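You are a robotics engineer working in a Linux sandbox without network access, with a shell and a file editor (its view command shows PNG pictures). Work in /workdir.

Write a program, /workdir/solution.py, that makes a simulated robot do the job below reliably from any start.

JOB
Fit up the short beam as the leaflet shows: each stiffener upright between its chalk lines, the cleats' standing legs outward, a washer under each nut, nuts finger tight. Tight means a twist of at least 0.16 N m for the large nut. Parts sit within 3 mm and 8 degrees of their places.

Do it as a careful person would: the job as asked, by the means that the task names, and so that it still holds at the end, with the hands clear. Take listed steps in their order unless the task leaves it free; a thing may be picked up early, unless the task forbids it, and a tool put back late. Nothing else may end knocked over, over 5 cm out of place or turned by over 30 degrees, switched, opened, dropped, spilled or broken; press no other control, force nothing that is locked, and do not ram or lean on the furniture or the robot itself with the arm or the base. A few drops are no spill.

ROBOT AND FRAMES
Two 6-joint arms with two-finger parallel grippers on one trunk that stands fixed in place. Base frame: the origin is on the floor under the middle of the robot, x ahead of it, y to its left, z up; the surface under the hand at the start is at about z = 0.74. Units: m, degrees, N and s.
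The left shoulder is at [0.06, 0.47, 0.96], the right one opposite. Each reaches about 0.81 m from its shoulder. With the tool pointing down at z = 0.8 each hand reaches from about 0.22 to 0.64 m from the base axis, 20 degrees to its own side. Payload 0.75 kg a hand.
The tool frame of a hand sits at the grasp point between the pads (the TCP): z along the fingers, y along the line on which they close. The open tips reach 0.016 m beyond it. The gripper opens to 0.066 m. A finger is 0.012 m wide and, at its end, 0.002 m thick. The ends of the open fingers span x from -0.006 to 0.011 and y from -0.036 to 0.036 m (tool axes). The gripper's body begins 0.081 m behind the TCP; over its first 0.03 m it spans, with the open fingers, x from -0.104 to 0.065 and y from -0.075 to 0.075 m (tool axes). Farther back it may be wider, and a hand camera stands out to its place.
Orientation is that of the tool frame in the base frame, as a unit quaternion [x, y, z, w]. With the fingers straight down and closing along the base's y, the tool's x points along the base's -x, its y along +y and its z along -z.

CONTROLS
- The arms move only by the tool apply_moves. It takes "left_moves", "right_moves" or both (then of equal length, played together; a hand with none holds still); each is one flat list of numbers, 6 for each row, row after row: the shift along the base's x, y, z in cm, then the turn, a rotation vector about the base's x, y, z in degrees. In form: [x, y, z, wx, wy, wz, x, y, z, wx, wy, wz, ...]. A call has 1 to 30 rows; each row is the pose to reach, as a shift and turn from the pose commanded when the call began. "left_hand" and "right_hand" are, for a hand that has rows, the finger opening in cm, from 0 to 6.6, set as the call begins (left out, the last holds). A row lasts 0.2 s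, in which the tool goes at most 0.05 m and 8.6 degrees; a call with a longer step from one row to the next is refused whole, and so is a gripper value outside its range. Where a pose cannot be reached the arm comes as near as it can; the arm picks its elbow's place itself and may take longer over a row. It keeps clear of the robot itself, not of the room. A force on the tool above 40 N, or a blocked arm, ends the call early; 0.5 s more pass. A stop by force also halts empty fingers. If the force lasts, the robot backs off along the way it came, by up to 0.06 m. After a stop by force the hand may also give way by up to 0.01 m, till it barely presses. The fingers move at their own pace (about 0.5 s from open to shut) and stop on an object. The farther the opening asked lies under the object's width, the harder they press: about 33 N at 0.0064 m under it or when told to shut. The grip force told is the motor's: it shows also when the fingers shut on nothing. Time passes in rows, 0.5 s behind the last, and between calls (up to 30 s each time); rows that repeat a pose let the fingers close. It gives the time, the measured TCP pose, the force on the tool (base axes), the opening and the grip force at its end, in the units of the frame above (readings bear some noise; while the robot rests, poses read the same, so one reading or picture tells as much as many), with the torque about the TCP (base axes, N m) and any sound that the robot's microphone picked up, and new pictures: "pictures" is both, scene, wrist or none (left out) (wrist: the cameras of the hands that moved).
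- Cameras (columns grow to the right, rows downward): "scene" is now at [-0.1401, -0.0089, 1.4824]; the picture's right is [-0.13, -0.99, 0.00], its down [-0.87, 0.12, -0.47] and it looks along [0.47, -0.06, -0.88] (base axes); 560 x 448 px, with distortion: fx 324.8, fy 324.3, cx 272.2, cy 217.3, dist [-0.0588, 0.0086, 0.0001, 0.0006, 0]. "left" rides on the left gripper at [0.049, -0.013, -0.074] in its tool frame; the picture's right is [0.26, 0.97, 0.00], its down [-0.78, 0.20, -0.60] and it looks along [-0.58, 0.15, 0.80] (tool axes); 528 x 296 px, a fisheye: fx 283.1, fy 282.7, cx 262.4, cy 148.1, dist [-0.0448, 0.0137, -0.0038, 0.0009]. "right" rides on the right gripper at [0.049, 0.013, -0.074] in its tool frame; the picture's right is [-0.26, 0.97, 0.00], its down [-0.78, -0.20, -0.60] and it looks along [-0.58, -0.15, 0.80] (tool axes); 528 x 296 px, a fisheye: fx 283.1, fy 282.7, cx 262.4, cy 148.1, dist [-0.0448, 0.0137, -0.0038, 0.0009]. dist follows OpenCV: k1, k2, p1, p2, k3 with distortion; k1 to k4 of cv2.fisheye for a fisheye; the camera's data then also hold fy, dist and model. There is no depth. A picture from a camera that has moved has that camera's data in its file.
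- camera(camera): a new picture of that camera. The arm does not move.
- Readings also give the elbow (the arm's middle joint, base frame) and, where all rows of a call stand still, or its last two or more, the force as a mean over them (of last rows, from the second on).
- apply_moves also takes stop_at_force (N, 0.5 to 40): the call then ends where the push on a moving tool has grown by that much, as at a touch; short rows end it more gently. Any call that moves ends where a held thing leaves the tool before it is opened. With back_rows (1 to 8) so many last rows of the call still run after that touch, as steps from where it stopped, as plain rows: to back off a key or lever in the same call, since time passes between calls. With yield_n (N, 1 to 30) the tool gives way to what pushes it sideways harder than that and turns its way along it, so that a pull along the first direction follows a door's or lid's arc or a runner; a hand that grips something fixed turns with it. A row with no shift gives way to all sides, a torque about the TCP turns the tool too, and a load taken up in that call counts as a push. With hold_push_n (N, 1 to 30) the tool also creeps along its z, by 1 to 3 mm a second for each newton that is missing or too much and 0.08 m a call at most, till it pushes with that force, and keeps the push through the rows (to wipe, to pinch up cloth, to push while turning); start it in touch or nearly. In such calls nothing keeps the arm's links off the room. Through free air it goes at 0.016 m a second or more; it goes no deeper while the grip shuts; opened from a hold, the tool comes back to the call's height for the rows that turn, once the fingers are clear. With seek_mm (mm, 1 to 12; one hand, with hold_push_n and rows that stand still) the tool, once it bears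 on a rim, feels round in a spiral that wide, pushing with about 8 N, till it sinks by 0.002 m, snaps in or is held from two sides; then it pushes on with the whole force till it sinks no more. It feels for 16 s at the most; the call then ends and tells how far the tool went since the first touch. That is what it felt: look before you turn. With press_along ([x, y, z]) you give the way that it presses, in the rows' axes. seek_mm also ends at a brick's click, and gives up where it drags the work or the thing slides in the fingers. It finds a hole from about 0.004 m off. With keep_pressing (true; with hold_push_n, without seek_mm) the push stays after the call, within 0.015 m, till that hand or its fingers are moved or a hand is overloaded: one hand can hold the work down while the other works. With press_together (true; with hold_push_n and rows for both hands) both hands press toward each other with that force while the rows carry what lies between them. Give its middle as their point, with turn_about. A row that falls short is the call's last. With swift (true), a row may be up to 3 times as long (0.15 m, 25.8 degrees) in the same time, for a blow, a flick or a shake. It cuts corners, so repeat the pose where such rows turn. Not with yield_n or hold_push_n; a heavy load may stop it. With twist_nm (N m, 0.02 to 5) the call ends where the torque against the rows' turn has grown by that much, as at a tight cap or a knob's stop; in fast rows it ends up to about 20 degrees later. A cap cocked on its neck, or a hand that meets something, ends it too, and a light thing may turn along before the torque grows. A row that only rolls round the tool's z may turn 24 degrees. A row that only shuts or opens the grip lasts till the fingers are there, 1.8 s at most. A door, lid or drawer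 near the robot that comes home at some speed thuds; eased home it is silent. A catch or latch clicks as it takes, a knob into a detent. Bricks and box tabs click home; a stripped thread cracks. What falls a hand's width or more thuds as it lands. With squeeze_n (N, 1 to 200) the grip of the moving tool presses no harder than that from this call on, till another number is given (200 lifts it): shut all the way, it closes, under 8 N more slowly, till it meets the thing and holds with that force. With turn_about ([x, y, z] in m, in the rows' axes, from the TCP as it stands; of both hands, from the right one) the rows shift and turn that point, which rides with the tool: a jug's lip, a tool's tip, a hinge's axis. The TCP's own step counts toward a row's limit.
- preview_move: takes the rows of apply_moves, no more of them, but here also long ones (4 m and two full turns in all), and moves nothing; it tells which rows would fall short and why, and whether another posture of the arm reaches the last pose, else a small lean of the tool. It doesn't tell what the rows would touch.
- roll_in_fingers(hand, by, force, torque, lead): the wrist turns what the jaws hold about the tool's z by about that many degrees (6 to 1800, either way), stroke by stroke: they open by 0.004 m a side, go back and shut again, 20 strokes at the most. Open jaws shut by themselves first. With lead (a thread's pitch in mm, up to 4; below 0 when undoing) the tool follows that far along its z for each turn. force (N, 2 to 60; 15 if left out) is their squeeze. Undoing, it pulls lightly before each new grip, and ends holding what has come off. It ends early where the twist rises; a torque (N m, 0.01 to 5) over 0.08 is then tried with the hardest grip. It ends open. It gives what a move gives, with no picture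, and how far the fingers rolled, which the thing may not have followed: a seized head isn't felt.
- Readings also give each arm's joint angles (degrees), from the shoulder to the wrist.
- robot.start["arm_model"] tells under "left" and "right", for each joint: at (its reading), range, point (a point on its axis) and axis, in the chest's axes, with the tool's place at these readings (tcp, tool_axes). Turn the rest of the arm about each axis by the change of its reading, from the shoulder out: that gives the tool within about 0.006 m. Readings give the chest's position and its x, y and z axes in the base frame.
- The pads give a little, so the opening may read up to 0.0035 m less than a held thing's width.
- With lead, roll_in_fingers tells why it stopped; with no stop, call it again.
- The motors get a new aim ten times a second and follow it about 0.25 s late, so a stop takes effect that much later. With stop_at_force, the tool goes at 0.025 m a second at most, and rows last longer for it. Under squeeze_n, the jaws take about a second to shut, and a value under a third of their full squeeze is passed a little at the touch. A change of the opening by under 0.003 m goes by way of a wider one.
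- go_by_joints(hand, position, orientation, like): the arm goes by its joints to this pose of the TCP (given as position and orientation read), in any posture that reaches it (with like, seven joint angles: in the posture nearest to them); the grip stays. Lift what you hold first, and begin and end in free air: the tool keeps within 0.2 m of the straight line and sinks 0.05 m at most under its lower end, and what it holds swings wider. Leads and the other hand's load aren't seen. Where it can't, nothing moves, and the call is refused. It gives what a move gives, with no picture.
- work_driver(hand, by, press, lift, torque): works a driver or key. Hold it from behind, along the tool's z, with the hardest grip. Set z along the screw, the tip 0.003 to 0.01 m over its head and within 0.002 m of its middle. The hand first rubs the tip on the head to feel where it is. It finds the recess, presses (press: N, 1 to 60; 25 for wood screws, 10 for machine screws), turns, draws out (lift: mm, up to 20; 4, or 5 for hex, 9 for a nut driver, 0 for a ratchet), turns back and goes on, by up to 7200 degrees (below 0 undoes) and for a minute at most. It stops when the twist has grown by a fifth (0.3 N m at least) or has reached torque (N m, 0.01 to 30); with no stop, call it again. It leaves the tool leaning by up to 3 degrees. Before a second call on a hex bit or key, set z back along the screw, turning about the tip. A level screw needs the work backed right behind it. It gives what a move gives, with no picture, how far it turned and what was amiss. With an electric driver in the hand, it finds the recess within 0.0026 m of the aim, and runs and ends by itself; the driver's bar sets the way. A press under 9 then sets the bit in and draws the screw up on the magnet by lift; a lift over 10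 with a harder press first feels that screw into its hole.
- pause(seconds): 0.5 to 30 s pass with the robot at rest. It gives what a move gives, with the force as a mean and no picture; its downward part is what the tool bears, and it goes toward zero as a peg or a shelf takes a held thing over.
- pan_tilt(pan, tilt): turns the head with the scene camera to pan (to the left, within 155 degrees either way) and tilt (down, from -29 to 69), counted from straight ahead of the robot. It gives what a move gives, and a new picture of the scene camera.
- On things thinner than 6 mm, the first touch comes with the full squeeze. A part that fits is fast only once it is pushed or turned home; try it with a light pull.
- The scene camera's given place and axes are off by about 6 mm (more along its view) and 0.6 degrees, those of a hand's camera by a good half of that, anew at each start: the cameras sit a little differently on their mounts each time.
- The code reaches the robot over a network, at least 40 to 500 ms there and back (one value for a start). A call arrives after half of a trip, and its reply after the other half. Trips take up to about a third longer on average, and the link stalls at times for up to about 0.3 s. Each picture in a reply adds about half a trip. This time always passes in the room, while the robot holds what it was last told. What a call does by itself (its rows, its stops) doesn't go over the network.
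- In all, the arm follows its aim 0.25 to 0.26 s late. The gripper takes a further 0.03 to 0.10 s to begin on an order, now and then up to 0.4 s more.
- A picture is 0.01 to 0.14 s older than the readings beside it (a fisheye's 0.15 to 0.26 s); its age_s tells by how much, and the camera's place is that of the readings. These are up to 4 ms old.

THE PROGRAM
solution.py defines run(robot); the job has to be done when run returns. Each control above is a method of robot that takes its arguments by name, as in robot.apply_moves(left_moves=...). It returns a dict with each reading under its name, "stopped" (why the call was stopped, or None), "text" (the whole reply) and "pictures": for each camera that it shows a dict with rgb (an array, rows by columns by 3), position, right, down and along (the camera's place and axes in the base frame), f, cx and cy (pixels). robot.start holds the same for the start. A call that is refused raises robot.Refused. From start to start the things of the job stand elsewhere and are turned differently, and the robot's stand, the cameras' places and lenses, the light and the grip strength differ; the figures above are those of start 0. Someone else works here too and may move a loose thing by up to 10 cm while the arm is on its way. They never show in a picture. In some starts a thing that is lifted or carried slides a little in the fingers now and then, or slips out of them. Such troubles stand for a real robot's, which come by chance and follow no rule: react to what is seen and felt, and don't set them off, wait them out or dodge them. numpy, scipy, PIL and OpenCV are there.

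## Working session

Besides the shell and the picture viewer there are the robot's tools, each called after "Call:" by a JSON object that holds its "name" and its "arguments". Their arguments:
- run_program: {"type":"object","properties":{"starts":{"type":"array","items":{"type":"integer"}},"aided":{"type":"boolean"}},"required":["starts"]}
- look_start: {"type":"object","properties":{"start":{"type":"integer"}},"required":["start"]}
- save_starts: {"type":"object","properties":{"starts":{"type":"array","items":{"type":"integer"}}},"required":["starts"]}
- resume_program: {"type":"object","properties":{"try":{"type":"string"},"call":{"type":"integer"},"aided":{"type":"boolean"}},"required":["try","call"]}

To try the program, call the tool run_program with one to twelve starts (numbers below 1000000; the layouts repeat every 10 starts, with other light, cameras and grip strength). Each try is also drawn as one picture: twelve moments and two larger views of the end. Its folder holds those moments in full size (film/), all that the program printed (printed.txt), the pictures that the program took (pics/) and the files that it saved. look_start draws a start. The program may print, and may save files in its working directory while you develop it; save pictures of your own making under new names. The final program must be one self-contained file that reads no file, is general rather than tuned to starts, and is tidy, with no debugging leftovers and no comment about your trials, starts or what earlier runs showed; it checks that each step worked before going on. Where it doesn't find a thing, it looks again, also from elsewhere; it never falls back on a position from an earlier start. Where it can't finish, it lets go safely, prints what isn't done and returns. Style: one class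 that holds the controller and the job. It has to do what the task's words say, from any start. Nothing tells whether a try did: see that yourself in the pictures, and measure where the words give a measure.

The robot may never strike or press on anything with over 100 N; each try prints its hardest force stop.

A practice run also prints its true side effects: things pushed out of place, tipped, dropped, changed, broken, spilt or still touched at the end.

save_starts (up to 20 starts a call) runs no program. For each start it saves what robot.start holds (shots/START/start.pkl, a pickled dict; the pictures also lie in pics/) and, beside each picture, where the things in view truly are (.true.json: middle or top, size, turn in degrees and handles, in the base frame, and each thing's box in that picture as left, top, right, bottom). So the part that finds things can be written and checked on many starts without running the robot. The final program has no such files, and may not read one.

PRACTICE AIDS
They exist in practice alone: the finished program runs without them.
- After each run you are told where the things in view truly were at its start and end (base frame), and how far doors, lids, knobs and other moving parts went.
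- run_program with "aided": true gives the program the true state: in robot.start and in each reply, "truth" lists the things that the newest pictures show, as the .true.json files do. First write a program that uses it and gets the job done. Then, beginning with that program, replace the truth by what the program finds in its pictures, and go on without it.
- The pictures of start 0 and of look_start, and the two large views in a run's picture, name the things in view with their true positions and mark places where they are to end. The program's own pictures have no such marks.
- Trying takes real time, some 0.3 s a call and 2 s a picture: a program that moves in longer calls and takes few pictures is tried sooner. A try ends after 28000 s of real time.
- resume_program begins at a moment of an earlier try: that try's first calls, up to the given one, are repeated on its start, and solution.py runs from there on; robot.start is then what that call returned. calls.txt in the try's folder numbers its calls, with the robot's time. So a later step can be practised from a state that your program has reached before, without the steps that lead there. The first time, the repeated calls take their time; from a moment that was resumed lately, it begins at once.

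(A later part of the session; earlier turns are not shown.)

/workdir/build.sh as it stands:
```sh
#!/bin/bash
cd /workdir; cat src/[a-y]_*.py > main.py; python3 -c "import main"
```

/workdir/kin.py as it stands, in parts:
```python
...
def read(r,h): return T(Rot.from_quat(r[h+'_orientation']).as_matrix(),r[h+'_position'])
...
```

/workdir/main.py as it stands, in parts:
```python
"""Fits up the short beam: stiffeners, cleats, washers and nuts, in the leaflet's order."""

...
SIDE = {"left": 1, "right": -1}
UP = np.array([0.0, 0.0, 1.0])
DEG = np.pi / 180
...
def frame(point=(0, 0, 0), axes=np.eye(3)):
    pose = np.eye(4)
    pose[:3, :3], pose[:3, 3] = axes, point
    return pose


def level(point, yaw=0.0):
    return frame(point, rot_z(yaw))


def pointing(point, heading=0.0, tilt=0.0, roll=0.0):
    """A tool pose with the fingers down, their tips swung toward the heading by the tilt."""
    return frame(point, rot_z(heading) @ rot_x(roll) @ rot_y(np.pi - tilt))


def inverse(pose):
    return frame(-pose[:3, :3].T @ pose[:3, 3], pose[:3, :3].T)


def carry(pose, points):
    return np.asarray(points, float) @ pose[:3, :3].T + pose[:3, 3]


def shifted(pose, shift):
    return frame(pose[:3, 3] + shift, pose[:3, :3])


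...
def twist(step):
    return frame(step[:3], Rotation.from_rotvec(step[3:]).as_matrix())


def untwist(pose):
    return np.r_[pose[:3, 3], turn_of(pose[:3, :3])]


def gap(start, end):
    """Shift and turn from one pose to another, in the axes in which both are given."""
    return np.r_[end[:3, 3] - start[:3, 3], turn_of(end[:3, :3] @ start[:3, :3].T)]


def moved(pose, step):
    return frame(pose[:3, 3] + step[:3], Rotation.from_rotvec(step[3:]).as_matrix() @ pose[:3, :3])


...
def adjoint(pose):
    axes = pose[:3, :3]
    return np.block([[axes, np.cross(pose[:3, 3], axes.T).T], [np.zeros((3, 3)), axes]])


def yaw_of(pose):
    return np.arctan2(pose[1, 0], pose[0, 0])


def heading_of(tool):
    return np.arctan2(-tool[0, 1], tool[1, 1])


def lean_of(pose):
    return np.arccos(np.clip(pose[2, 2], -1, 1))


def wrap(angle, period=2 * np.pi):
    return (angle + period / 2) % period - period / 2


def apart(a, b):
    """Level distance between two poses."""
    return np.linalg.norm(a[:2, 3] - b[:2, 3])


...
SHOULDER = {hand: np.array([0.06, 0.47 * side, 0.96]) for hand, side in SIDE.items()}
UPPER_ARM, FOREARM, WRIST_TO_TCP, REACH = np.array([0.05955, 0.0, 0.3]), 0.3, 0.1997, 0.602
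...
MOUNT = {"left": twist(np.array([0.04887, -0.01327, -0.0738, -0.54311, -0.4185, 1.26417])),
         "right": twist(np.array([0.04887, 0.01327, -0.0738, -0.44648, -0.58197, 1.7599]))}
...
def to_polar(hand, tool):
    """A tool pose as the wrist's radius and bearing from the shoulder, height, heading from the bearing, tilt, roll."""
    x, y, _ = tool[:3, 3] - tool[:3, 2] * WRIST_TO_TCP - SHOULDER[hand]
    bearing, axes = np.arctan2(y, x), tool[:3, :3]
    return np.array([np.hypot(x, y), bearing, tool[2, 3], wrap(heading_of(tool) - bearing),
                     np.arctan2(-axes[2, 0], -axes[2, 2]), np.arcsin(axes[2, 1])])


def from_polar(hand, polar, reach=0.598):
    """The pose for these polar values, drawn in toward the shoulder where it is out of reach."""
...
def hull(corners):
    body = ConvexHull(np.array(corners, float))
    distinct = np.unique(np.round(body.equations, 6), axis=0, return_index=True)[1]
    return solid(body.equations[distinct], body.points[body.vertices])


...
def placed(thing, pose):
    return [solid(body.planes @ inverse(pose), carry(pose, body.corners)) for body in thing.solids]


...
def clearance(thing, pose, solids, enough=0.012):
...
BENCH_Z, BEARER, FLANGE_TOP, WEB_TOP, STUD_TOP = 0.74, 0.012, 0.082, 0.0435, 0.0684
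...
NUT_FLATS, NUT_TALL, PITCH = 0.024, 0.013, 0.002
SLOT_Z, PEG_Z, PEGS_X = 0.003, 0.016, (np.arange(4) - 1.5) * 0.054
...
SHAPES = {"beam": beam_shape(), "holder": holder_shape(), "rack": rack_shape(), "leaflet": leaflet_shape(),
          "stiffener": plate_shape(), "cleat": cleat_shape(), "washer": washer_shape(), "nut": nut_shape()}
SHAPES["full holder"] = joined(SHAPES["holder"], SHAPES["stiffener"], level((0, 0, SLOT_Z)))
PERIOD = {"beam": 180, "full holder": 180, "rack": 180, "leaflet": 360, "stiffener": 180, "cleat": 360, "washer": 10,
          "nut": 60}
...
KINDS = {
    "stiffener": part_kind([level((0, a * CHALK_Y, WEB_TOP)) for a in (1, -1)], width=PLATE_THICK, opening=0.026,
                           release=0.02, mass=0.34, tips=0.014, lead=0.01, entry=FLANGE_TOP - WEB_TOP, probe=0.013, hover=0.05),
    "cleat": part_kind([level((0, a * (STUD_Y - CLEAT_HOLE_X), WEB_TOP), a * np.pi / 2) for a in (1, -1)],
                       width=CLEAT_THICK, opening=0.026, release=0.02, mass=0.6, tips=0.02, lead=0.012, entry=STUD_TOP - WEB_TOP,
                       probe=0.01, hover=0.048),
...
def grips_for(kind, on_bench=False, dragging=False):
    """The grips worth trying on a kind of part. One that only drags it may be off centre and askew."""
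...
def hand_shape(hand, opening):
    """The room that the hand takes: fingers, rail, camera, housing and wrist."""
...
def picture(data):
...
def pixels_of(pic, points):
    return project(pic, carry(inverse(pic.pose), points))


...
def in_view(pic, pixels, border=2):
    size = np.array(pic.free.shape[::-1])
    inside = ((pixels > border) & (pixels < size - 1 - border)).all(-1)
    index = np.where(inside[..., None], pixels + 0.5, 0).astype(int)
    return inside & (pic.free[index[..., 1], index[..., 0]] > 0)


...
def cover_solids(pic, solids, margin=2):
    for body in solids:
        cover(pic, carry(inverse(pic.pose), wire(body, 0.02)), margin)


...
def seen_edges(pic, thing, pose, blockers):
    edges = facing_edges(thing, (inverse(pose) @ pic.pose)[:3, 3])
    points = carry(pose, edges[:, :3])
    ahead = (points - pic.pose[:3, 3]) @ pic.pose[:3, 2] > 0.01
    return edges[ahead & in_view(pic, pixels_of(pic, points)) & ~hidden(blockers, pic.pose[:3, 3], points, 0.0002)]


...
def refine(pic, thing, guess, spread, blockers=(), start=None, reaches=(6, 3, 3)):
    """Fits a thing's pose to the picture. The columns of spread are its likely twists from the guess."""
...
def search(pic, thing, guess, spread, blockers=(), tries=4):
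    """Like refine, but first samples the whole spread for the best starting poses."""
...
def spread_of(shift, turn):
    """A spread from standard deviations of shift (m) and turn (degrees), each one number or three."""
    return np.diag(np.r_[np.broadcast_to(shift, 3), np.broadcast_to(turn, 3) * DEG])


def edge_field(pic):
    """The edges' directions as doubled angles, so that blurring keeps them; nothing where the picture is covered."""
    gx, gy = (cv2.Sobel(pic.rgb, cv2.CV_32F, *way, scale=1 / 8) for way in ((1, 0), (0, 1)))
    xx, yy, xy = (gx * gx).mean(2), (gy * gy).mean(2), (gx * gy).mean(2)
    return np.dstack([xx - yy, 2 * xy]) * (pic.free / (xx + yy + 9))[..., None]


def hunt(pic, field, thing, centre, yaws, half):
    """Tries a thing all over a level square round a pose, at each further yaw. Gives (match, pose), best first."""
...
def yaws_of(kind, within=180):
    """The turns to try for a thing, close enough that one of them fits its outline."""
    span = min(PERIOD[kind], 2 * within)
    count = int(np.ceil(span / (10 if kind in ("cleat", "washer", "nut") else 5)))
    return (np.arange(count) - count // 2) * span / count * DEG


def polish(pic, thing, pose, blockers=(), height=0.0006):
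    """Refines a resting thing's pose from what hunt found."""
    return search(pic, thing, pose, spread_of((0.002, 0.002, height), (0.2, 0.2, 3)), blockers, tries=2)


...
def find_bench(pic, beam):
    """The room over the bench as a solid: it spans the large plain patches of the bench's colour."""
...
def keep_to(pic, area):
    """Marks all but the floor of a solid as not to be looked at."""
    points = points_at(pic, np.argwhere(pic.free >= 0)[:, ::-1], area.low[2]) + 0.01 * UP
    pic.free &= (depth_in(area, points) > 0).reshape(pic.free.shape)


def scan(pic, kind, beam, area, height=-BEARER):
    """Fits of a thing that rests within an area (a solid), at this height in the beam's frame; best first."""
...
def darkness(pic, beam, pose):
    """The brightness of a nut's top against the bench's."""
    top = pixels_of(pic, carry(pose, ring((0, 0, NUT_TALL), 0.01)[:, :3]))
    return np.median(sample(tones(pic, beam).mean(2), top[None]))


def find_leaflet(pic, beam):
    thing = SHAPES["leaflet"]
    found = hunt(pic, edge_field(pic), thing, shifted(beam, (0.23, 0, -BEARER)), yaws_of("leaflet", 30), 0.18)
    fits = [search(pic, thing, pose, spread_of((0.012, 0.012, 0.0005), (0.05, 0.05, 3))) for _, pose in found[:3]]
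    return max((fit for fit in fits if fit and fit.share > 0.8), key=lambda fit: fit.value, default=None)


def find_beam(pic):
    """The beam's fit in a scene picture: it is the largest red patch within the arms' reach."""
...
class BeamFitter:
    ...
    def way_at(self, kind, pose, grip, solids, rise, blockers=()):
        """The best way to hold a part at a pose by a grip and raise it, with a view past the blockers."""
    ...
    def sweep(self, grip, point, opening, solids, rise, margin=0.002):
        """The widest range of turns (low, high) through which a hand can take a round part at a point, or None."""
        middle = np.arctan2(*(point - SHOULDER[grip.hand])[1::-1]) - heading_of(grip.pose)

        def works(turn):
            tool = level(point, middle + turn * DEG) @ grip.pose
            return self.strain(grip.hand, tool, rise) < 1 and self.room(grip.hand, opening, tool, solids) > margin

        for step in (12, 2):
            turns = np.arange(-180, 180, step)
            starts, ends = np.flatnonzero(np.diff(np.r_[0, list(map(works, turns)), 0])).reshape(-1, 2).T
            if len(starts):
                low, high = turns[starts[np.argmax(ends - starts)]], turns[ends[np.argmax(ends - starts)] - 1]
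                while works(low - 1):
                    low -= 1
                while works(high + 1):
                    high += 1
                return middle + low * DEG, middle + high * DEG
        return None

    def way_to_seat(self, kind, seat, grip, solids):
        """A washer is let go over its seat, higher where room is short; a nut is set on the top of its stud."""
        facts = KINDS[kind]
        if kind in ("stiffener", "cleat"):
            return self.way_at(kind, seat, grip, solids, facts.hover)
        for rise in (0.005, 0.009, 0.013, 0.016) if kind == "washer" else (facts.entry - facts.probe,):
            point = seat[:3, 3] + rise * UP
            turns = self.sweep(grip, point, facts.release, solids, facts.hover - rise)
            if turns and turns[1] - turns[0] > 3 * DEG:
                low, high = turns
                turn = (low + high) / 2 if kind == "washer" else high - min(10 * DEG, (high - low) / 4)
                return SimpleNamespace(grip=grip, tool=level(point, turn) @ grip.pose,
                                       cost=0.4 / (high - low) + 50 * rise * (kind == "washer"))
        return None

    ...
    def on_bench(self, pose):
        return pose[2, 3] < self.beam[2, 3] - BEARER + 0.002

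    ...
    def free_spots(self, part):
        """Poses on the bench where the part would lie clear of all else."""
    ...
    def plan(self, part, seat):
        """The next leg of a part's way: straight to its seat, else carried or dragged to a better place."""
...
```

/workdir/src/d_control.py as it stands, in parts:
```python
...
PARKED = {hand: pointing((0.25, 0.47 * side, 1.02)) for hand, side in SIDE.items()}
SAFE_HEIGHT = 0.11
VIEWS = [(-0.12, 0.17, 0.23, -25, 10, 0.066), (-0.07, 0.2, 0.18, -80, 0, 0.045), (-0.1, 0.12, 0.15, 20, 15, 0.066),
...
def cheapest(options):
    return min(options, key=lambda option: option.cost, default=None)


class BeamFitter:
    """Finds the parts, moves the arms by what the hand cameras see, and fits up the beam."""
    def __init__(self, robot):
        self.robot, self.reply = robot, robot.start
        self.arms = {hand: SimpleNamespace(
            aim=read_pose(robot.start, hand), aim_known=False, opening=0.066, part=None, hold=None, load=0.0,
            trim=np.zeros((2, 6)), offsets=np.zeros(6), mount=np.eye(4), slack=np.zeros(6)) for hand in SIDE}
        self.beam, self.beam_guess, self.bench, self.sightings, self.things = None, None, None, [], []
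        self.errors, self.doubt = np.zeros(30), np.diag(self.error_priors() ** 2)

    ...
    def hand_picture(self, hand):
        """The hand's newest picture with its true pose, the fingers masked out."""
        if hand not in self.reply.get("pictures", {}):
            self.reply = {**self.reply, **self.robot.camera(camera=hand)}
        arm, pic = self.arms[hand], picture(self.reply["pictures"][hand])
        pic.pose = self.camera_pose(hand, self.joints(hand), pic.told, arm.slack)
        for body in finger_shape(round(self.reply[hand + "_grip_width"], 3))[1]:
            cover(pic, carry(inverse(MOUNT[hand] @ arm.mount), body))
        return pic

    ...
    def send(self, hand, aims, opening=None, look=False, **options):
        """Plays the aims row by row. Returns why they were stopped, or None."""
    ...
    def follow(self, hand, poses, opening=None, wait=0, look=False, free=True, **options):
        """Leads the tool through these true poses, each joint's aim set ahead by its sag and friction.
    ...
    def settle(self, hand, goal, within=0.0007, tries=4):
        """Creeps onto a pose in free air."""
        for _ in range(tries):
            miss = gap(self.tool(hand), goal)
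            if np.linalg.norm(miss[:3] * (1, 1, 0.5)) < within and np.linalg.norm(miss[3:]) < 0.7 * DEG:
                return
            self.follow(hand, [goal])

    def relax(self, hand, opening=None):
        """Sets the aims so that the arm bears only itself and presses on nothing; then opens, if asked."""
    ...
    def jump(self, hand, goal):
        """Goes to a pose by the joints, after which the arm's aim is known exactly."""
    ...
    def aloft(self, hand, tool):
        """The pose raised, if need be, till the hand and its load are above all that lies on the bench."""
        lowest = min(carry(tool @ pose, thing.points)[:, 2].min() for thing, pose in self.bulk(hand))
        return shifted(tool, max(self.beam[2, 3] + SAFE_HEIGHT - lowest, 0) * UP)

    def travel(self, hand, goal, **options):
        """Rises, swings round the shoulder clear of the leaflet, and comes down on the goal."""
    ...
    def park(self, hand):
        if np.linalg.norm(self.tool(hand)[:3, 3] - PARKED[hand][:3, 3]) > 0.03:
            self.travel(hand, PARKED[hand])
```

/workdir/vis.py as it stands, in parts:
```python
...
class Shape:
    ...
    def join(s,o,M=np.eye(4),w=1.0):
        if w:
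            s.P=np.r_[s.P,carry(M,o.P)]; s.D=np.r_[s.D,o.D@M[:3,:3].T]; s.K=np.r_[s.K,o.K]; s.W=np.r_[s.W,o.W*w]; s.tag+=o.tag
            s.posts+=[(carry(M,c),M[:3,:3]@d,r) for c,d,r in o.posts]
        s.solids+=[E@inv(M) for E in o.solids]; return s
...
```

```bash
cd /workdir && python3 - <<'E'
s=open('/workdir/src/f_plan.py').read()
s=s.replace('''                turn = (low + high) / 2 if kind == "washer" else high - min(10 * DEG, (high - low) / 4)
''','''                spare = min(20 * DEG, (high - low) / 2)
                turn = high - spare / 2 if kind == "nut" else np.clip(-heading_of(grip.pose), low + spare, high - spare)
''')
s=s.replace('''        middle = np.arctan2(*(point - SHOULDER[grip.hand])[1::-1]) - heading_of(grip.pose)
''','''        middle = np.arctan2(*(point - SHOULDER[grip.hand])[1::-1]) - heading_of(grip.pose)
''')
open('/workdir/src/f_plan.py','w').write(s)
E
cat > src/e_find.py <<'E'

    # ------------------------------------------------------------ finding things

    def add(self, kind, pose, holder=None):
        self.things.append(SimpleNamespace(kind=kind, pose=pose, holder=holder, seat=None, seen_close=False))
        return self.things[-1]

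    def forget(self, part):
        self.things = [thing for thing in self.things if thing is not part]

    def all_of(self, kind):
        return [thing for thing in self.things if thing.kind == kind]

    def loose(self, kind):
        return [part for part in self.all_of(kind) if part.seat is None]

    def missing(self, kind):
        return len(KINDS[kind].seats) - len(self.all_of(kind))

    def scene_picture(self):
        """A picture from the head, with its pose put right by the beam, and the parked hands masked out."""
        pic = picture(self.robot.camera(camera="scene")["pictures"]["scene"])
        spread = adjoint(inverse(self.beam) @ pic.pose) @ spread_of(0.008, 0.8)
        fit = search(pic, SHAPES["beam"], self.beam, spread, self.solids(fixed=False))
        if fit and fit.share > 0.5:
            pic.pose = self.beam @ inverse(fit.pose) @ pic.pose
        for hand in SIDE:
            cover_solids(pic, placed(hand_shape(hand, 0.066), self.tool(hand)), 4)
        return pic

    def find_workplace(self):
        """Finds the beam, the leaflet, the bench, the washers' rack and the stiffeners' holders."""
        for pan, tilt in ((0, 50), (0, 42), (15, 55), (-15, 55)):
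            fit = find_beam(picture(self.robot.pan_tilt(pan=pan, tilt=tilt)["pictures"]["scene"]))
            if fit:
                break
        else:
            raise RuntimeError("the beam was not found")
        self.beam = self.beam_guess = level((*fit.pose[:2, 3], BENCH_Z + BEARER), wrap(yaw_of(fit.pose), np.pi))
        pic = self.scene_picture()
        cover_solids(pic, placed(SHAPES["beam"], self.beam), 1)
        if fit := find_leaflet(pic, self.beam):
            cover_solids(pic, placed(SHAPES["leaflet"], self.add("leaflet", fit.pose).pose))
        self.bench = find_bench(pic, self.beam)
        keep_to(pic, self.bench)
        for kind in ("rack", "full holder", "full holder"):
            fits = scan(pic, kind, self.beam, self.bench)
            if not fits or fits[0].quality < 0.45:
                continue
            pose = level((*fits[0].pose[:2, 3], BENCH_Z), yaw_of(fits[0].pose))
            cover_solids(pic, placed(SHAPES[kind], pose))
            fixture = self.add(kind.split()[-1], pose)
            for x in PEGS_X if kind == "rack" else ():
                self.add("washer", pose @ level((x, 0, PEG_Z)), fixture)
            if kind != "rack":
                self.add("stiffener", pose @ level((0, 0, SLOT_Z)), fixture)

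    def convincing(self, pic, kind, fit):
        dark = kind != "nut" or darkness(pic, self.beam, fit.pose) < 0.7
        return dark and fit.size > 4 and fit.share > 0.66 and fit.quality > {"nut": 0.56}.get(kind, 0.48)

    def notice(self, pic, kind):
        """Adds the parts of a kind that a picture shows on the bench, in place of any that have gone."""
        known = [part for part in self.loose(kind) if self.on_bench(part.pose)]
        pic = SimpleNamespace(**{**vars(pic), "free": pic.free.copy()})
        cover_solids(pic, placed(SHAPES["beam"], self.beam), 1)
        for thing in self.things:
            if all(thing is not part for part in known):
                cover_solids(pic, placed(SHAPES[thing.kind], thing.pose))
        area = hull(np.r_[self.bench.corners, self.bench.corners - (0.05 * pic.fisheye, 0, 0)])
        keep_to(pic, area)
        found = []
        for fit in scan(pic, kind, self.beam, area):
            others = [body for pose in found for body in placed(SHAPES[kind], pose)]
            if self.convincing(pic, kind, fit) and clearance(SHAPES[kind], shifted(fit.pose, UP / 500), others) > -0.001:
                found.append(fit.pose)
        gone = [part for part in known if all(apart(part.pose, pose) > 0.018 for pose in found)
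                and in_view(pic, pixels_of(pic, part.pose[None, :3, 3]), 10)[0]]
        for pose in found[:len(KINDS[kind].seats)]:
            if all(apart(part.pose, pose) > 0.018 for part in known):
                if not self.missing(kind) and gone:
                    self.forget(gone.pop())
                if self.missing(kind):
                    self.add(kind, level((*pose[:2, 3], self.beam[2, 3] - BEARER), yaw_of(pose)))

    def survey(self):
        for hand in SIDE:
            self.park(hand)
        pic = self.scene_picture()
        for kind in ("nut", "cleat", "stiffener", "washer"):
            if self.missing(kind) or any(self.on_bench(part.pose) for part in self.loose(kind)):
                self.notice(pic, kind)

    def peer_at(self, point, distance=0.17):
        """Brings the better placed hand's camera to look at a point. Gives the hand and its picture, or None."""
        views = []
        for hand, tilt, turn in product(SIDE, (-20, -5, 10, 25, 40), (0, 40, -40, 90, -90)):
            bearing = np.arctan2(*(point - SHOULDER[hand])[1::-1])
            tool = self.aloft(hand, pointing(point, bearing + turn * DEG, tilt * DEG) @ frame((0.02, 0, -distance)))
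            strain = self.strain(hand, tool)
            if strain < 0.9 and self.room(hand, 0.066, tool, self.solids()) > 0.01:
                views.append(SimpleNamespace(hand=hand, tool=tool, cost=strain + (tilt + 20) / 40 + abs(turn) / 90))
        if not views:
            return None
        view = cheapest(views)
        self.use(view.hand)
        self.travel(view.hand, view.tool, opening=0.066, look=True)
        return self.look(view.hand)

    def scout(self, kind):
        """Searches the bench with the hand cameras, first where the head cannot see."""
        x, y, z = self.beam[:3, 3]
        rows = [max(self.bench.low[0], 0.22) + 0.03, x - 0.12, x + 0.02, x + 0.14]
        for row, across in product(rows, (-0.24, -0.06, 0.12, 0.3, 0.48, -0.42)):
            if not self.missing(kind):
                return
            if pic := self.peer_at(np.array([row, y + across, z - BEARER])):
                self.notice(pic, kind)

    def look(self, hand):
        """The hand's picture, with the camera's pose checked against the beam and what it holds found anew."""
        arm, pic = self.arms[hand], self.hand_picture(hand)
        camera = MOUNT[hand] @ arm.mount
        rest = SimpleNamespace(**{**vars(pic), "free": pic.free.copy()})
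        if arm.part:
            thing, tool = SHAPES[arm.part.kind], pic.pose @ inverse(camera)
            spread = adjoint(inverse(arm.hold)) @ spread_of((0.001, 0.0003, 0.001), (1, 1.5, 0.4))
            fits = [search(pic, thing, tool @ arm.hold, spread * (k, 1, k, 1, k, 1)) for k in (1, 4)]
            fit = max(filter(None, fits), key=lambda fit: fit.value + 2 * (fit is fits[0]), default=None)
            if fit and fit.share > 0.6:
                arm.hold = inverse(tool) @ fit.pose
            cover_solids(rest, placed(thing, tool @ arm.hold), 3)
        self.sight_beam(hand, rest)
        pic.pose = rest.pose
        return pic

    def sight_part(self, pic, part, reach=0.012):
        """Finds a resting part's exact pose near where it is believed to be. Returns whether it is there."""
        kind, pose, blockers = part.kind, part.pose, self.solids(part)
        if kind == "stiffener" and part.holder:
            kind, pose, blockers = "full holder", part.pose @ level((0, 0, -SLOT_Z)), []
        within = 180 if kind == "nut" or kind == "cleat" and not part.seen_close else 8
        found = hunt(pic, edge_field(pic), SHAPES[kind], pose, yaws_of(kind, within), reach)
        fits = [polish(pic, SHAPES[kind], start, blockers, 0.001) for start in [pose] + [pose for _, pose in found[:3]]]
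        fit = max(filter(None, fits), key=lambda fit: fit.value, default=None)
        if fit and kind == "full holder":
            part.holder.pose = fit.pose
            fit = refine(pic, SHAPES["stiffener"], fit.pose @ level((0, 0, SLOT_Z)),
                         spread_of((0.0005, 0.0003, 0.0003), 0.2), self.solids(part), reaches=(4, 3))
        if not fit or not self.convincing(pic, part.kind, fit):
            return False
        turn = wrap(yaw_of(fit.pose) - yaw_of(part.pose), PERIOD[part.kind] * DEG) * (part.kind != "washer")
        part.pose, part.seen_close = level(fit.pose[:3, 3], yaw_of(part.pose) + turn), True
        return True
E
cat > src/g_handle.py <<'E'

    # ------------------------------------------------------------ handling

    def use(self, hand):
        """Makes room for a hand by parking the other."""
        self.park("left" if hand == "right" else "right")

    def view_of(self, hand, tool, back):
        """A free pose drawn back along the fingers, from which the camera sees the place between them."""
        view, solids = tool @ frame((0, 0, -back)), self.solids()
        while self.room(hand, round(self.arms[hand].opening, 3), view, solids) < 0.005:
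            view = shifted(view, 0.005 * UP)
        return from_polar(hand, to_polar(hand, view), REACH)

    def reach_for(self, part, way):
        """Closes in on a part, looking as it goes. Returns False if the part lies otherwise than planned for."""
        hand, grip, planned = way.grip.hand, inverse(part.pose) @ way.tool, inverse(self.beam) @ part.pose
        self.use(hand)
        for step, back in enumerate((0.075, 0.035, 0.035)[part.seen_close:]):
            before = inverse(self.beam) @ part.pose
            go = self.move if step else self.travel
            go(hand, self.view_of(hand, part.pose @ grip, back), opening=way.grip.opening, look=True)
            pic = self.look(hand)
            if not self.sight_part(pic, part, 0.012 if part.seen_close else 0.02):
                self.forget(part)
                self.notice(pic, part.kind)
                return False
            change = untwist(inverse(planned) @ inverse(self.beam) @ part.pose)
            if np.linalg.norm(change[:2]) > 0.008 or abs(change[5]) > 6 * DEG:
                return False
            tool = part.pose @ grip
            if self.strain(hand, tool) > 1.1 or self.room(hand, way.grip.opening, tool, self.solids()) < 0.001:
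                return False
            if back < 0.05 and apart(before, inverse(self.beam) @ part.pose) < 0.004:
                break
        self.move(hand, tool @ frame((0, 0, -0.012)), 0.015)
        self.move(hand, tool, 0.004)
        self.settle(hand, tool, 0.001, 2)
        if np.linalg.norm(gap(self.tool(hand), tool)[:3]) > 0.003:
            self.seen_anew(part)
            raise RuntimeError(f"the hand did not get to the {part.kind}")
        return True

    @staticmethod
    def seen_anew(part):
        part.seen_close = False

    def gripping(self, hand, kind):
        width = self.reply[hand + "_grip_width"]
        return KINDS[kind].width - 0.004 < width < KINDS[kind].width * 1.16 + 0.001

    def grasp(self, part, grip):
        hand, arm = grip.hand, self.arms[grip.hand]
        self.send(hand, [arm.aim], 0.0)
        if not self.gripping(hand, part.kind):
            self.seen_anew(part)
            raise RuntimeError(f"the fingers missed the {part.kind}")
        turn = wrap(yaw_of(inverse(part.pose) @ self.tool(hand) @ inverse(grip.pose)), PERIOD[part.kind] * DEG)
        lying = part.pose @ level((0, 0, 0), yaw_of(inverse(part.pose) @ self.tool(hand) @ inverse(grip.pose)) - turn)
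        off = untwist(inverse(self.tool(hand)) @ lying @ grip.pose) * (1, 0, 1, 0, 1, 0)
        arm.part, arm.hold, part.holder = part, twist(off) @ inverse(grip.pose), None

    def let_go(self, hand, opening):
        """Opens without a jerk, notes where the part was left, and draws back for a look at it."""
        arm = self.arms[hand]
        part, pose = arm.part, self.tool(hand) @ arm.hold
        self.relax(hand, opening)
        part.pose, arm.part = level(pose[:3, 3], yaw_of(pose)), None
        self.move(hand, self.view_of(hand, self.tool(hand), 0.04), 0.012, look=True)
        return self.look(hand)

    def tool_for(self, hand, pose, planned):
        """The tool's pose that brings the held part to a pose, as near upright as room and reach allow."""
        arm = self.arms[hand]
        error = gap(planned @ arm.hold, pose)[3:]
        if arm.part.kind in ("washer", "nut"):
            error = np.cross((planned @ arm.hold)[:3, 2], UP)
        options = []
        for share in (1, 0.5, 0):
            tool = moved(planned, np.r_[0, 0, 0, error * share])
            tool = shifted(tool, pose[:3, 3] - (tool @ arm.hold)[:3, 3])
            if np.linalg.norm(error) * (1 - share) < 4 * DEG:
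                room = self.room(hand, KINDS[arm.part.kind].release, tool, self.solids())
                cost = max(self.strain(hand, tool, 0.02) - 1, 0) * 3 + max(0.002 - room, 0) * 500 + (1 - share) / 10
                options.append(SimpleNamespace(tool=tool, cost=cost))
        if cheapest(options).cost > 2:
            raise RuntimeError(f"the {arm.part.kind} has slid too far in the fingers")
        return cheapest(options).tool

    def drag(self, hand, goal):
        arm = self.arms[hand]
        self.move(hand, shifted(self.tool(hand), (goal - self.tool(hand))[:3, 3] * (1, 1, 0)), 0.008, free=False)
        self.seen_anew(arm.part)
        self.let_go(hand, KINDS[arm.part.kind].opening + 0.006)

    def set_down(self, hand, put, grip):
        """Puts the held part on the bench."""
        arm, pose = self.arms[hand], put @ inverse(grip.pose)
        part, arm.load = arm.part, KINDS[arm.part.kind].mass
        self.travel(hand, shifted(put, 0.025 * UP), look=True)
        self.look(hand)
        tool = self.tool_for(hand, pose, put)
        self.move(hand, shifted(tool, 0.006 * UP), 0.01)
        self.move(hand, shifted(tool, -0.002 * UP), 0.003, free=False)
        pic = self.let_go(hand, KINDS[part.kind].opening)
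        part.pose = level((*part.pose[:2, 3], pose[2, 3]), yaw_of(part.pose))
        if not self.sight_part(pic, part):
            self.seen_anew(part)

    def insert(self, hand, seat, put, grip):
        """Carries the held part over its seat and lowers it till it is home; it feels round if it stands on top."""
        arm, facts = self.arms[hand], KINDS[self.arms[hand].part.kind]
        put, arm.load = inverse(self.beam) @ put, facts.mass
        above = (put @ inverse(grip.pose))[2, 3] - seat[2, 3]

        def at(height, nudge=0.0):
            planned = self.beam @ put
            return shifted(self.tool_for(hand, planned @ inverse(grip.pose), planned), (height - above) * UP + nudge)

        self.travel(hand, at(facts.hover + 0.008), look=True)
        self.look(hand)
        depth = max(facts.entry - facts.probe, above) if arm.part.kind != "nut" else facts.entry - 0.008
        for x, y in ((0, 0), (0, 0), (1, 0), (-1, 0), (0, 1), (0, -1), (2, 0), (-2, 0)):
            nudge = 0.0022 * np.array([x, y * (arm.part.kind != "stiffener"), 0])
            self.move(hand, at(facts.entry + 0.006, nudge), 0.012, look=True)
            self.look(hand)
            self.settle(hand, at(facts.entry + 0.004, nudge))
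            stop = self.move(hand, at(depth, nudge), 0.003, free=False)
            height = (self.tool(hand) - at(0))[2, 3]
            if not self.gripping(hand, arm.part.kind):
                raise RuntimeError(f"the {arm.part.kind} slipped out")
            if not stop and height < max(depth + 0.004, facts.entry - 0.0017) * (arm.part.kind == "nut") + \
                    (depth + 0.004) * (arm.part.kind != "nut"):
                break
            self.move(hand, shifted(self.tool(hand), 0.008 * UP), 0.008, free=False)
        else:
            raise RuntimeError(f"the {arm.part.kind} would not go in")
        if depth > above + 0.001 and arm.part.kind != "nut":
            self.move(hand, at(above + 0.004), 0.005, free=False)
            self.move(hand, at(above - 0.002 * (above < 0.001)), 0.002, free=False)

    def is_seated(self, pic, part, seat):
        """Measures a part against its seat."""
        kind, goal = part.kind, self.beam @ seat
        goal = goal @ level((0, 0, 0), yaw_of(part.pose) - yaw_of(goal) - wrap(yaw_of(part.pose) - yaw_of(goal),
                                                                                 PERIOD[kind] * DEG))
        shift = {"stiffener": (0.0005, 0.002, 0.001), "cleat": (0.001, 0.001, 0.002)}.get(kind, (0.0006, 0.0006, 0.003))
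        fit = search(pic, SHAPES[kind], goal, spread_of(shift, (1, 1, 1.5)), self.solids(part))
        if not fit or fit.share < 0.6:
            return False
        part.pose, error = fit.pose, untwist(inverse(goal) @ fit.pose)
        if kind == "washer":
            return error[2] < 0.012
        return np.linalg.norm(error[:3]) < 0.0021 and np.linalg.norm(error[3:]) < 4 * DEG
E
cat > src/h_nuts.py <<'E'

    # ------------------------------------------------------------ nuts

    def best_strokes(self, nut, point):
        """The grip that can turn a nut at a point through the widest range, with that range and the opening."""
        solids, options = self.solids(nut), []
        for opening in (KINDS["nut"].opening, KINDS["nut"].release):
            for grip in sorted(grips_for("nut"), key=lambda grip: grip.cost):
                if turns := self.sweep(grip, point, opening, solids, 0.012):
                    cost = 1 / min(turns[1] - turns[0] + 0.01, 4.2) + grip.cost / 4
                    options.append(SimpleNamespace(grip=grip, low=turns[0], high=turns[1], opening=opening, cost=cost))
                if options and grip.cost / 4 + 1 / 4.2 > cheapest(options).cost - 0.02:
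                    break
            if options and cheapest(options).cost < 1.2:
                break
        return cheapest(options)

    def sight_nut(self, hand, nut, seat):
        """Measures the nut's height and turn on its stud. Returns whether it is there."""
        pic, stud = self.look(hand), (self.beam @ seat)[:3, 3]
        spread = spread_of((0.0004, 0.0004, 0.0012), (0.7, 0.7, 5))
        fits = [search(pic, SHAPES["nut"], level((*stud[:2], nut.pose[2, 3]), yaw_of(nut.pose) + turn * DEG), spread,
                       self.solids(nut), tries=2) for turn in (0, 15, 30, 45)]
        fit = max(filter(None, fits), key=lambda fit: fit.value, default=None)
        if fit and fit.share > 0.6:
            nut.pose = level(fit.pose[:3, 3], yaw_of(fit.pose))
            return True
        return False

    def stroke(self, hand, nut, grip, start, end, press, fast):
        """Turns the gripped nut clockwise. Returns how far it went and whether the twist stopped it."""
        count = int((start - end) / ((20 if fast else 7 if start - end > 1 else 3) * DEG)) + 1
        poses = [level(nut.pose[:3, 3] - (press + PITCH * (start - turn) / (2 * np.pi)) * UP, turn) @ grip.pose
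                 for turn in np.linspace(start, end, count + 1)[1:]]
        before = yaw_of(self.tool(hand) @ inverse(grip.pose))
        stop = self.follow(hand, poses, free=False, twist_nm=TIGHT, **({"swift": True} if fast else {}))
        turned = (before - yaw_of(self.tool(hand) @ inverse(grip.pose)) + 0.3) % (2 * np.pi) - 0.3
        nut.pose = level(nut.pose[:3, 3] - PITCH * turned / (2 * np.pi) * UP, yaw_of(nut.pose) - turned)
        return turned, bool(stop) and "force" not in stop and "reach" not in stop

    def run_down(self, hand, seat, grip):
        """Starts the held nut on its thread, then runs it down stroke by stroke till it is tight."""
        arm, facts = self.arms[hand], KINDS["nut"]
        nut, top = arm.part, facts.entry - facts.probe
        now = yaw_of(self.tool(hand) @ inverse(grip.pose))
        nut.pose = level((self.beam @ seat)[:3, 3] + top * UP, now)
        low, high = self.sweep(grip, nut.pose[:3, 3], facts.release, self.solids(nut), 0.012) or (now, now)
        now = low + (now - low + 0.2) % (2 * np.pi) - 0.2
        self.stroke(hand, nut, grip, now, max(low, now - 5.5), PRESS, False)
        arm.part = None
        self.relax(hand, facts.release)
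        way, planned_at, unseen, total, tight = None, np.inf, np.inf, 0.0, 0
        while total < 10 * 2 * np.pi:
            height = nut.pose[2, 3] - (self.beam @ seat)[2, 3]
            if not way or way.cost > 1.2 and height < planned_at - 0.0015:
                better = self.best_strokes(nut, (self.beam @ seat)[:3, 3])
                planned_at = -np.inf if better and better.cost < 1.2 else height
                way = better if planned_at < 0 else self.best_strokes(nut, nut.pose[:3, 3] - min(height, 0.002) * UP)
                if not way:
                    raise RuntimeError("no hand can turn the nut")
                if way.grip.hand != hand:
                    self.use(way.grip.hand)
                hand, grip, unseen = way.grip.hand, way.grip, np.inf
                self.travel(hand, shifted(level(nut.pose[:3, 3], way.high) @ grip.pose, 0.02 * UP), opening=way.opening)
                now = way.high
            start = way.high - (way.high - yaw_of(nut.pose)) % (60 * DEG) * (way.high - way.low > 70 * DEG)
            fast = way.high - way.low > 2 and abs(to_polar(hand, self.tool(hand))[4]) < 0.3
            back = [level(nut.pose[:3, 3], turn) @ grip.pose
                    for turn in np.linspace(now, start, int(abs(start - now) / ((20 if fast else 7) * DEG)) + 2)]
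            self.follow(hand, back, look=unseen > 2, **({"swift": True} if fast else {}))
            if unseen > 2:
                if not self.sight_nut(hand, nut, seat):
                    self.forget(nut)
                    raise RuntimeError("the nut is not on its stud")
                unseen, height = 0.0, nut.pose[2, 3] - (self.beam @ seat)[2, 3]
                off = wrap(yaw_of(nut.pose) - start, 60 * DEG) * (way.high - way.low > 70 * DEG)
                start += off - 60 * DEG * (start + off > way.high + 3 * DEG)
                self.settle(hand, level(nut.pose[:3, 3], start) @ grip.pose, 0.001, 2)
            self.send(hand, [self.arms[hand].aim], 0.0)
            if not self.gripping(hand, "nut"):
                raise RuntimeError("the fingers missed the nut")
            advance = PITCH * (start - way.low) / (2 * np.pi)
            turned, stopped = self.stroke(hand, nut, grip, start, way.low, PRESS * (height > top - 0.002),
                                          fast and top - 0.002 > height > advance + 0.0015)
            self.relax(hand, way.opening)
            now, total, unseen = start - turned, total + max(turned, 0.05), unseen + turned
            tight = tight + 1 if stopped and (not tight or turned < 25 * DEG) else int(stopped)
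            if tight > 1:
                break
        self.move(hand, self.view_of(hand, self.tool(hand), 0.025), 0.012, look=True)
        if not self.sight_nut(hand, nut, seat) or tight < 2 or nut.pose[2, 3] > (self.beam @ seat)[2, 3] + 0.002:
            raise RuntimeError("the nut did not run down tight")
E
cat > src/i_job.py <<'E'

    # ------------------------------------------------------------ the job

    def open_seats(self, kind):
        taken = [part.seat for part in self.all_of(kind)]
        return [index for index in range(len(KINDS[kind].seats)) if index not in taken]

    def next_leg(self, kind):
        """Pairs loose parts with open seats by nearness, and gives the first pair that has a plan."""
        parts, indices = self.loose(kind), self.open_seats(kind)
        seats = [self.beam @ KINDS[kind].seats[index] for index in indices]
        distances = np.array([[apart(part.pose, seat) ** 2 for seat in seats] for part in parts])
        pairs = sorted(zip(*linear_sum_assignment(distances)), key=lambda pair: (not parts[pair[0]].seen_close, pair[1]))
        pairs += [pair for pair in product(range(len(parts)), range(len(seats))) if pair not in pairs]
        for i, j in pairs:
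            if leg := self.plan(parts[i], seats[j]):
                return parts[i], indices[j], leg
        return None

    def advance(self, kind):
        """Takes one part one leg further."""
        if not self.loose(kind) or self.missing(kind) and not self.searched:
            self.survey()
            self.scout(kind)
            self.searched = True
        if not self.loose(kind):
            raise RuntimeError(f"a {kind} was not found")
        if not (choice := self.next_leg(kind)):
            for part in self.loose(kind):
                if (pic := self.peer_at(part.pose[:3, 3])) and not self.sight_part(pic, part, 0.03):
                    self.forget(part)
            raise RuntimeError(f"no way was found to move a {kind}")
        part, index, leg = choice
        grip, seat = leg.take.grip, KINDS[kind].seats[index]
        put = inverse(self.beam) @ leg.put
        if not self.reach_for(part, leg.take):
            self.searched = not self.missing(kind)
            return
        self.grasp(part, grip)
        if leg.manner == "drag":
            return self.drag(grip.hand, self.beam @ put)
        if leg.manner == "relay":
            return self.set_down(grip.hand, self.beam @ put, grip)
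        self.insert(grip.hand, seat, self.beam @ put, grip)
        if kind == "nut":
            self.run_down(grip.hand, seat, grip)
        elif not self.is_seated(self.let_go(grip.hand, KINDS[kind].release), part, seat):
            raise RuntimeError(f"the {kind} is not on its seat")
        part.seat = index
        if kind == "washer":
            part.pose = self.beam @ seat

    def recover(self):
        """Leaves the hands empty and free after a fault."""
        for hand, arm in self.arms.items():
            if arm.part and not self.gripping(hand, arm.part.kind):
                self.forget(arm.part)
                arm.part, self.searched = None, False
            if arm.part:
                self.put_aside(hand)
            elif arm.opening < 0.01:
                self.relax(hand, min(self.reply[hand + "_grip_width"] + 0.012, 0.066))

    def put_aside(self, hand):
        arm = self.arms[hand]
        grip = SimpleNamespace(hand=hand, pose=inverse(arm.hold), opening=KINDS[arm.part.kind].opening)
        solids, here = self.solids(), self.tool(hand)
        for spot in sorted(self.free_spots(arm.part), key=lambda spot: apart(spot, here)):
            if way := self.way_at(arm.part.kind, spot, grip, solids, 0.025):
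                return self.set_down(hand, way.tool, grip)

    def do_job(self):
        for hand in SIDE:
            self.jump(hand, PARKED[hand])
        self.find_workplace()
        self.survey()
        for hand in SIDE:
            if not self.learn_arm(hand):
                raise RuntimeError(f"the {hand} camera did not find the beam")
            self.park(hand)
        for kind, facts in KINDS.items():
            faults = 0
            for _ in range(12 * len(facts.seats)):
                if not self.open_seats(kind) or faults > 3:
                    break
                try:
                    self.advance(kind)
                except RuntimeError as fault:
                    print("Trouble:", fault)
                    faults += 1
                    self.recover()
            if self.open_seats(kind):
                break
        for hand in SIDE:
            self.park(hand)


def run(robot):
    BeamFitter(robot).do_job()
E
sed -i 's/^SAFE_HEIGHT = 0.11/SAFE_HEIGHT, PRESS, TIGHT = 0.11, 0.007, 0.3/' src/d_control.py
sed -i 's/        self.errors, self.doubt = np.zeros(30)/        self.searched = False\n        self.errors, self.doubt = np.zeros(30)/' src/d_control.py
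cat > tail.py <<'E'


# ======== development tail
import pickle, time, traceback, os
np.set_printoptions(precision=1,suppress=True,linewidth=250)
NAMES={'stiffener plate':'stiffener','end cleat':'cleat','thick washer':'washer','large nut':'nut'}
class Rec:
    def __init__(s,robot):
        s._r=robot; s.start=robot.start; s.Refused=robot.Refused; s._f=open('log.pkl','wb'); s.n=0; s.truth=[]; s._put('start',{},robot.start)
    def _put(s,name,kw,r):
        r=dict(r); s.truth=r.get('truth') or s.truth; s.time=r.get('time_s',getattr(s,'time',0))
        r['pictures']={k:{**{a:b for a,b in p.items() if a!='rgb'},'png':cv2.imencode('.png',p['rgb'][:,:,::-1])[1].tobytes()} for k,p in r.get('pictures',{}).items()}
        pickle.dump((name,kw,r),s._f); s._f.flush()
    def __getattr__(s,name):
        def f(**kw):
            r=getattr(s._r,name)(**kw); s.n+=1; s._put(name,kw,r)
            snd=[l for l in r['text'].split('\n') if 'sound' in l or 'heard' in l]
            if r.get('stopped') or snd: LOG(f"   !{s.n}",(r.get('stopped') or '')[:110],*snd)
            return r
        return f
_lf=[]
def LOG(*a):
    if not _lf: _lf.append(open('dev.txt','w'))
    print(*a,file=_lf[0],flush=True)
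def show(pic,items,name=None,s=1.5):
    im=cv2.resize(np.clip(pic.rgb[:,:,::-1]*(0.75+0.25*pic.free[...,None]),0,255).astype(np.uint8),None,fx=s,fy=s,interpolation=cv2.INTER_CUBIC).copy()
    for k,(thing,pose,*b) in enumerate(items):
        e=seen_edges(pic,thing,pose,b[0] if b else ())
        if len(e):
            for p in pixels_of(pic,carry(pose,e[:,:3])): cv2.circle(im,tuple(np.rint(((p+0.5)*s-0.5)*16).astype(int).tolist()),12,[(0,255,0),(255,0,255),(0,255,255),(255,255,0)][k%4],-1,cv2.LINE_AA,4)
    if name: cv2.imwrite(name,im)
    return im
class Dev(BeamFitter):
    def __init__(s,robot): super().__init__(Rec(robot)); os.makedirs('ov',exist_ok=True); s.lastfit=None
    def tag(s): return f"{s.robot.n}/{s.robot.time:.0f}s"
    def rel(s,pose): p=inverse(s.beam)@pose; return f"{p[:3,3]*1000} y{yaw_of(p)/DEG:.0f}"
    def true(s,kind,pose):
        t=[t for t in s.robot.truth if NAMES.get(t['name'])==kind]
        if not t: return ''
        t=min(t,key=lambda t:np.linalg.norm(t['centre'][:2]-pose[:2,3])); return f"true {t['centre'][:2]} z{t['foot_top_z'][0]} y{t['yaw']:.0f} t{t['tilt']}"
    def state(s):
        with open('states.pkl','ab') as f: pickle.dump((s.robot.n,{k:v for k,v in vars(s).items() if k not in('robot','reply','lastfit')}),f)
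    def keep(s,pic,what,items,**more):
        show(pic,items,f"ov/{s.robot.n:04d}_{what}.jpg")
        with open('looks.pkl','ab') as f: pickle.dump(dict(n=s.robot.n,what=what,pose=pic.pose,free=np.packbits(pic.free),beam=s.beam,things=s.things,**more),f)
    def convincing(s,pic,kind,fit): s.lastfit=fit; return super().convincing(pic,kind,fit)
    def fs(s,f): return f"s{f.share:.2f} q{f.quality:.2f} n{f.size:.0f}" if f else 'nofit'
    def sight_beam(s,hand,pic): s.bf=super().sight_beam(hand,pic); return s.bf
    def learn_arm(s,h): r=super().learn_arm(h); LOG(s.tag(),'arm',h,r,s.beam[:3,3]*1000,s.arms[h].offsets/DEG,s.arms[h].mount[:3,3]*1000); return r
    def survey(s): super().survey(); LOG(s.tag(),'survey',' '.join(f"{t.kind[:2]}{np.rint(t.pose[:2,3]*1000).astype(int)}" for t in s.things if t.seat is None))
    def notice(s,pic,kind):
        n=len(s.things); super().notice(pic,kind); s.keep(pic,'notice_'+kind,[(SHAPES[t.kind],t.pose) for t in s.all_of(kind)])
        if pic.fisheye: LOG(s.tag(),'notice',kind,len(s.things)-n)
    def advance(s,kind): s.state(); return super().advance(kind)
    def next_leg(s,kind):
        t=time.process_time(); r=super().next_leg(kind)
        if r: p,i,l=r; LOG(s.tag(),'PLAN',kind,s.rel(p.pose),'->',i,l.manner,l.take.grip.hand,f"c{l.cost:.1f} t{to_polar(l.take.grip.hand,l.take.tool)[4]/DEG:.0f} h{heading_of(l.take.tool)/DEG:.0f}>{heading_of(l.put)/DEG:.0f} {time.process_time()-t:.0f}s")
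        return r
    def look(s,h):
        a=s.arms[h]; b=a.hold; pic=super().look(h)
        if a.part:
            d=untwist(a.hold@inverse(b)); tool=s.tool(h)
            LOG(s.tag(),' held',(a.hold[:3,3]-b[:3,3])*1000,d[3:]/DEG,'same' if a.hold is b else '','beam',s.fs(s.bf),'at',s.rel(tool@a.hold),f"lean{lean_of(tool@a.hold)/DEG:.1f}",s.true(a.part.kind,tool))
            s.keep(pic,'held',[(SHAPES[a.part.kind],tool@a.hold),(SHAPES['beam'],s.beam,s.solids(fixed=False)+placed(SHAPES[a.part.kind],tool@a.hold))],hold=b,hand=h,kind=a.part.kind,tool=tool)
        return pic
    def sight_part(s,pic,part,*a):
        b=part.pose; s.lastfit=None; r=super().sight_part(pic,part,*a)
        LOG(s.tag(),' see',r,s.fs(s.lastfit),s.rel(part.pose),'moved',(part.pose-b)[:3,3]*1000,'beam',s.fs(s.bf),s.true(part.kind,part.pose))
        s.keep(pic,'see',[(SHAPES[part.kind],s.lastfit.pose if s.lastfit else part.pose,s.solids(part))],guess=b,kind=part.kind); return r
    def grasp(s,part,grip):
        h=grip.hand
        try: super().grasp(part,grip)
        finally: LOG(s.tag(),' grasp w',s.reply[h+'_grip_width'],s.reply[h+'_finger_force'],'off',s.arms[h].part and untwist(s.arms[h].hold@grip.pose)[[0,2,4]]*(1000,1000,57))
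    def move(s,h,goal,*a,**k):
        r=super().move(h,goal,*a,**k)
        if k.get('free')==False: LOG(s.tag(),'  contact move err',gap(goal,s.tool(h))[:3]*1000,'F',s.reply[h+'_force'],s.arms[h].part and s.rel(s.tool(h)@s.arms[h].hold))
        return r
    def is_seated(s,pic,part,seat):
        r=super().is_seated(pic,part,seat); LOG(s.tag(),' seated',r,s.rel(part.pose),f"lean{lean_of(part.pose)/DEG:.1f}",'beam',s.fs(s.bf),s.true(part.kind,part.pose))
        s.keep(pic,'seated',[(SHAPES[part.kind],part.pose,s.solids(part)),(SHAPES['beam'],s.beam,s.solids(fixed=False))],kind=part.kind); return r
    def best_strokes(s,nut,p):
        w=super().best_strokes(nut,p); LOG(s.tag(),' strokes',w and f"{w.grip.hand} t{to_polar(w.grip.hand,w.grip.pose)[4]/DEG:.0f} {(w.low+heading_of(w.grip.pose))/DEG:.0f}..{(w.high+heading_of(w.grip.pose))/DEG:.0f} op{w.opening}"); return w
    def sight_nut(s,h,nut,seat):
        b=nut.pose; r=super().sight_nut(h,nut,seat); s.nutlog=f"see {r} d{(nut.pose-b)[:3,3]*1000} {wrap(yaw_of(nut.pose)-yaw_of(b),60*DEG)/DEG:.0f}"+' '+s.true('nut',nut.pose)[20:]
        s.keep(s.hand_picture(h),'nut',[(SHAPES['nut'],nut.pose,s.solids(nut))],guess=b); return r
    def stroke(s,h,nut,grip,start,end,press,fast):
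        z=(inverse(s.beam)@nut.pose)[2,3]*1000-53.5; w=s.reply[h+'_grip_width']; r=super().stroke(h,nut,grip,start,end,press,fast)
        LOG(s.tag(),f"  stroke z{z:.1f} {(start-end)/DEG:.0f}>{r[0]/DEG:.0f}",'STOP'*r[1],'fast'*bool(fast),'w',w,'F',s.reply[h+'_force'],'M',s.reply[h+'_moment'][2],getattr(s,'nutlog','')); s.nutlog=''; return r
    def recover(s): LOG(s.tag(),'FAULT',traceback.format_exc().strip().split('\n')[-1]); super().recover()
def run(robot):
    s=Dev(robot)
    try: s.do_job()
    except Exception: LOG(traceback.format_exc()); raise
    finally: LOG(s.tag(),'END',{k:s.open_seats(k) for k in KINDS})
E
cat > mk.sh <<'E'
#!/bin/bash
cd /workdir; ./build.sh && cat main.py tail.py "$@" > solution.py && python3 -c "import solution"
E
chmod +x mk.sh; ./mk.sh; python3 -m pyflakes main.py 2>/dev/null | head
```

```text
(no output)
```

Call:
{"name": "run_program", "arguments": {"starts": [33], "aided": true}}

```text
start 33: the program ran to its end; ended at 707 s after 218 calls; force stops 0; side effects: none; picture: runs/009_start33/film.png
truly, at the start (base frame, m): stiffener plate middle [0.3, 0.295, 0.762], turned -90.0 degrees; end cleat middle [0.449, 0.306, 0.765], turned -14.0 degrees; stiffener plate middle [0.3, -0.395, 0.762], turned -90.0 degrees; end cleat middle [0.408, -0.35, 0.765], turned -76.0 degrees; thick washer middle [0.27, 0.136, 0.758], turned -90.0 degrees; thick washer middle [0.27, 0.082, 0.758], turned -90.0 degrees; thick washer middle [0.27, 0.028, 0.758], turned -90.0 degrees; thick washer middle [0.27, -0.026, 0.758], turned -90.0 degrees; large nut middle [0.308, -0.089, 0.746], turned -19.0 degrees; large nut middle [0.267, -0.15, 0.746], turned -5.0 degrees; large nut middle [0.352, -0.259, 0.746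], turned 3.0 degrees; large nut middle [0.266, -0.24, 0.746], turned 26.0 degrees; beam leaflet middle [0.665, -0.001, 0.873], turned -89.0 degrees
truly, at the end (base frame, m): stiffener plate middle [0.444, -0.004, 0.814], turned 0.0 degrees; end cleat middle [0.446, 0.113, 0.82], turned 90.0 degrees; stiffener plate middle [0.444, -0.096, 0.814], turned 0.0 degrees; end cleat middle [0.446, -0.213, 0.82], turned -89.0 degrees; thick washer middle [0.418, 0.1, 0.803], turned -21.0 degrees; thick washer middle [0.473, 0.1, 0.803], turned -23.0 degrees; thick washer middle [0.418, -0.2, 0.803], turned -161.0 degrees; thick washer middle [0.473, -0.201, 0.803], turned -160.0 degrees; large nut middle [0.308, -0.089, 0.746], turned -19.0 degrees; large nut middle [0.267, -0.15, 0.746], turned -5.0 degrees; large nut middle [0.352, -0.259, 0.746], turned 3.0 degrees; large nut middle [0.266, -0.24, 0.746], turned 26.0 degrees
Trouble: the stiffener is not on its seat
```

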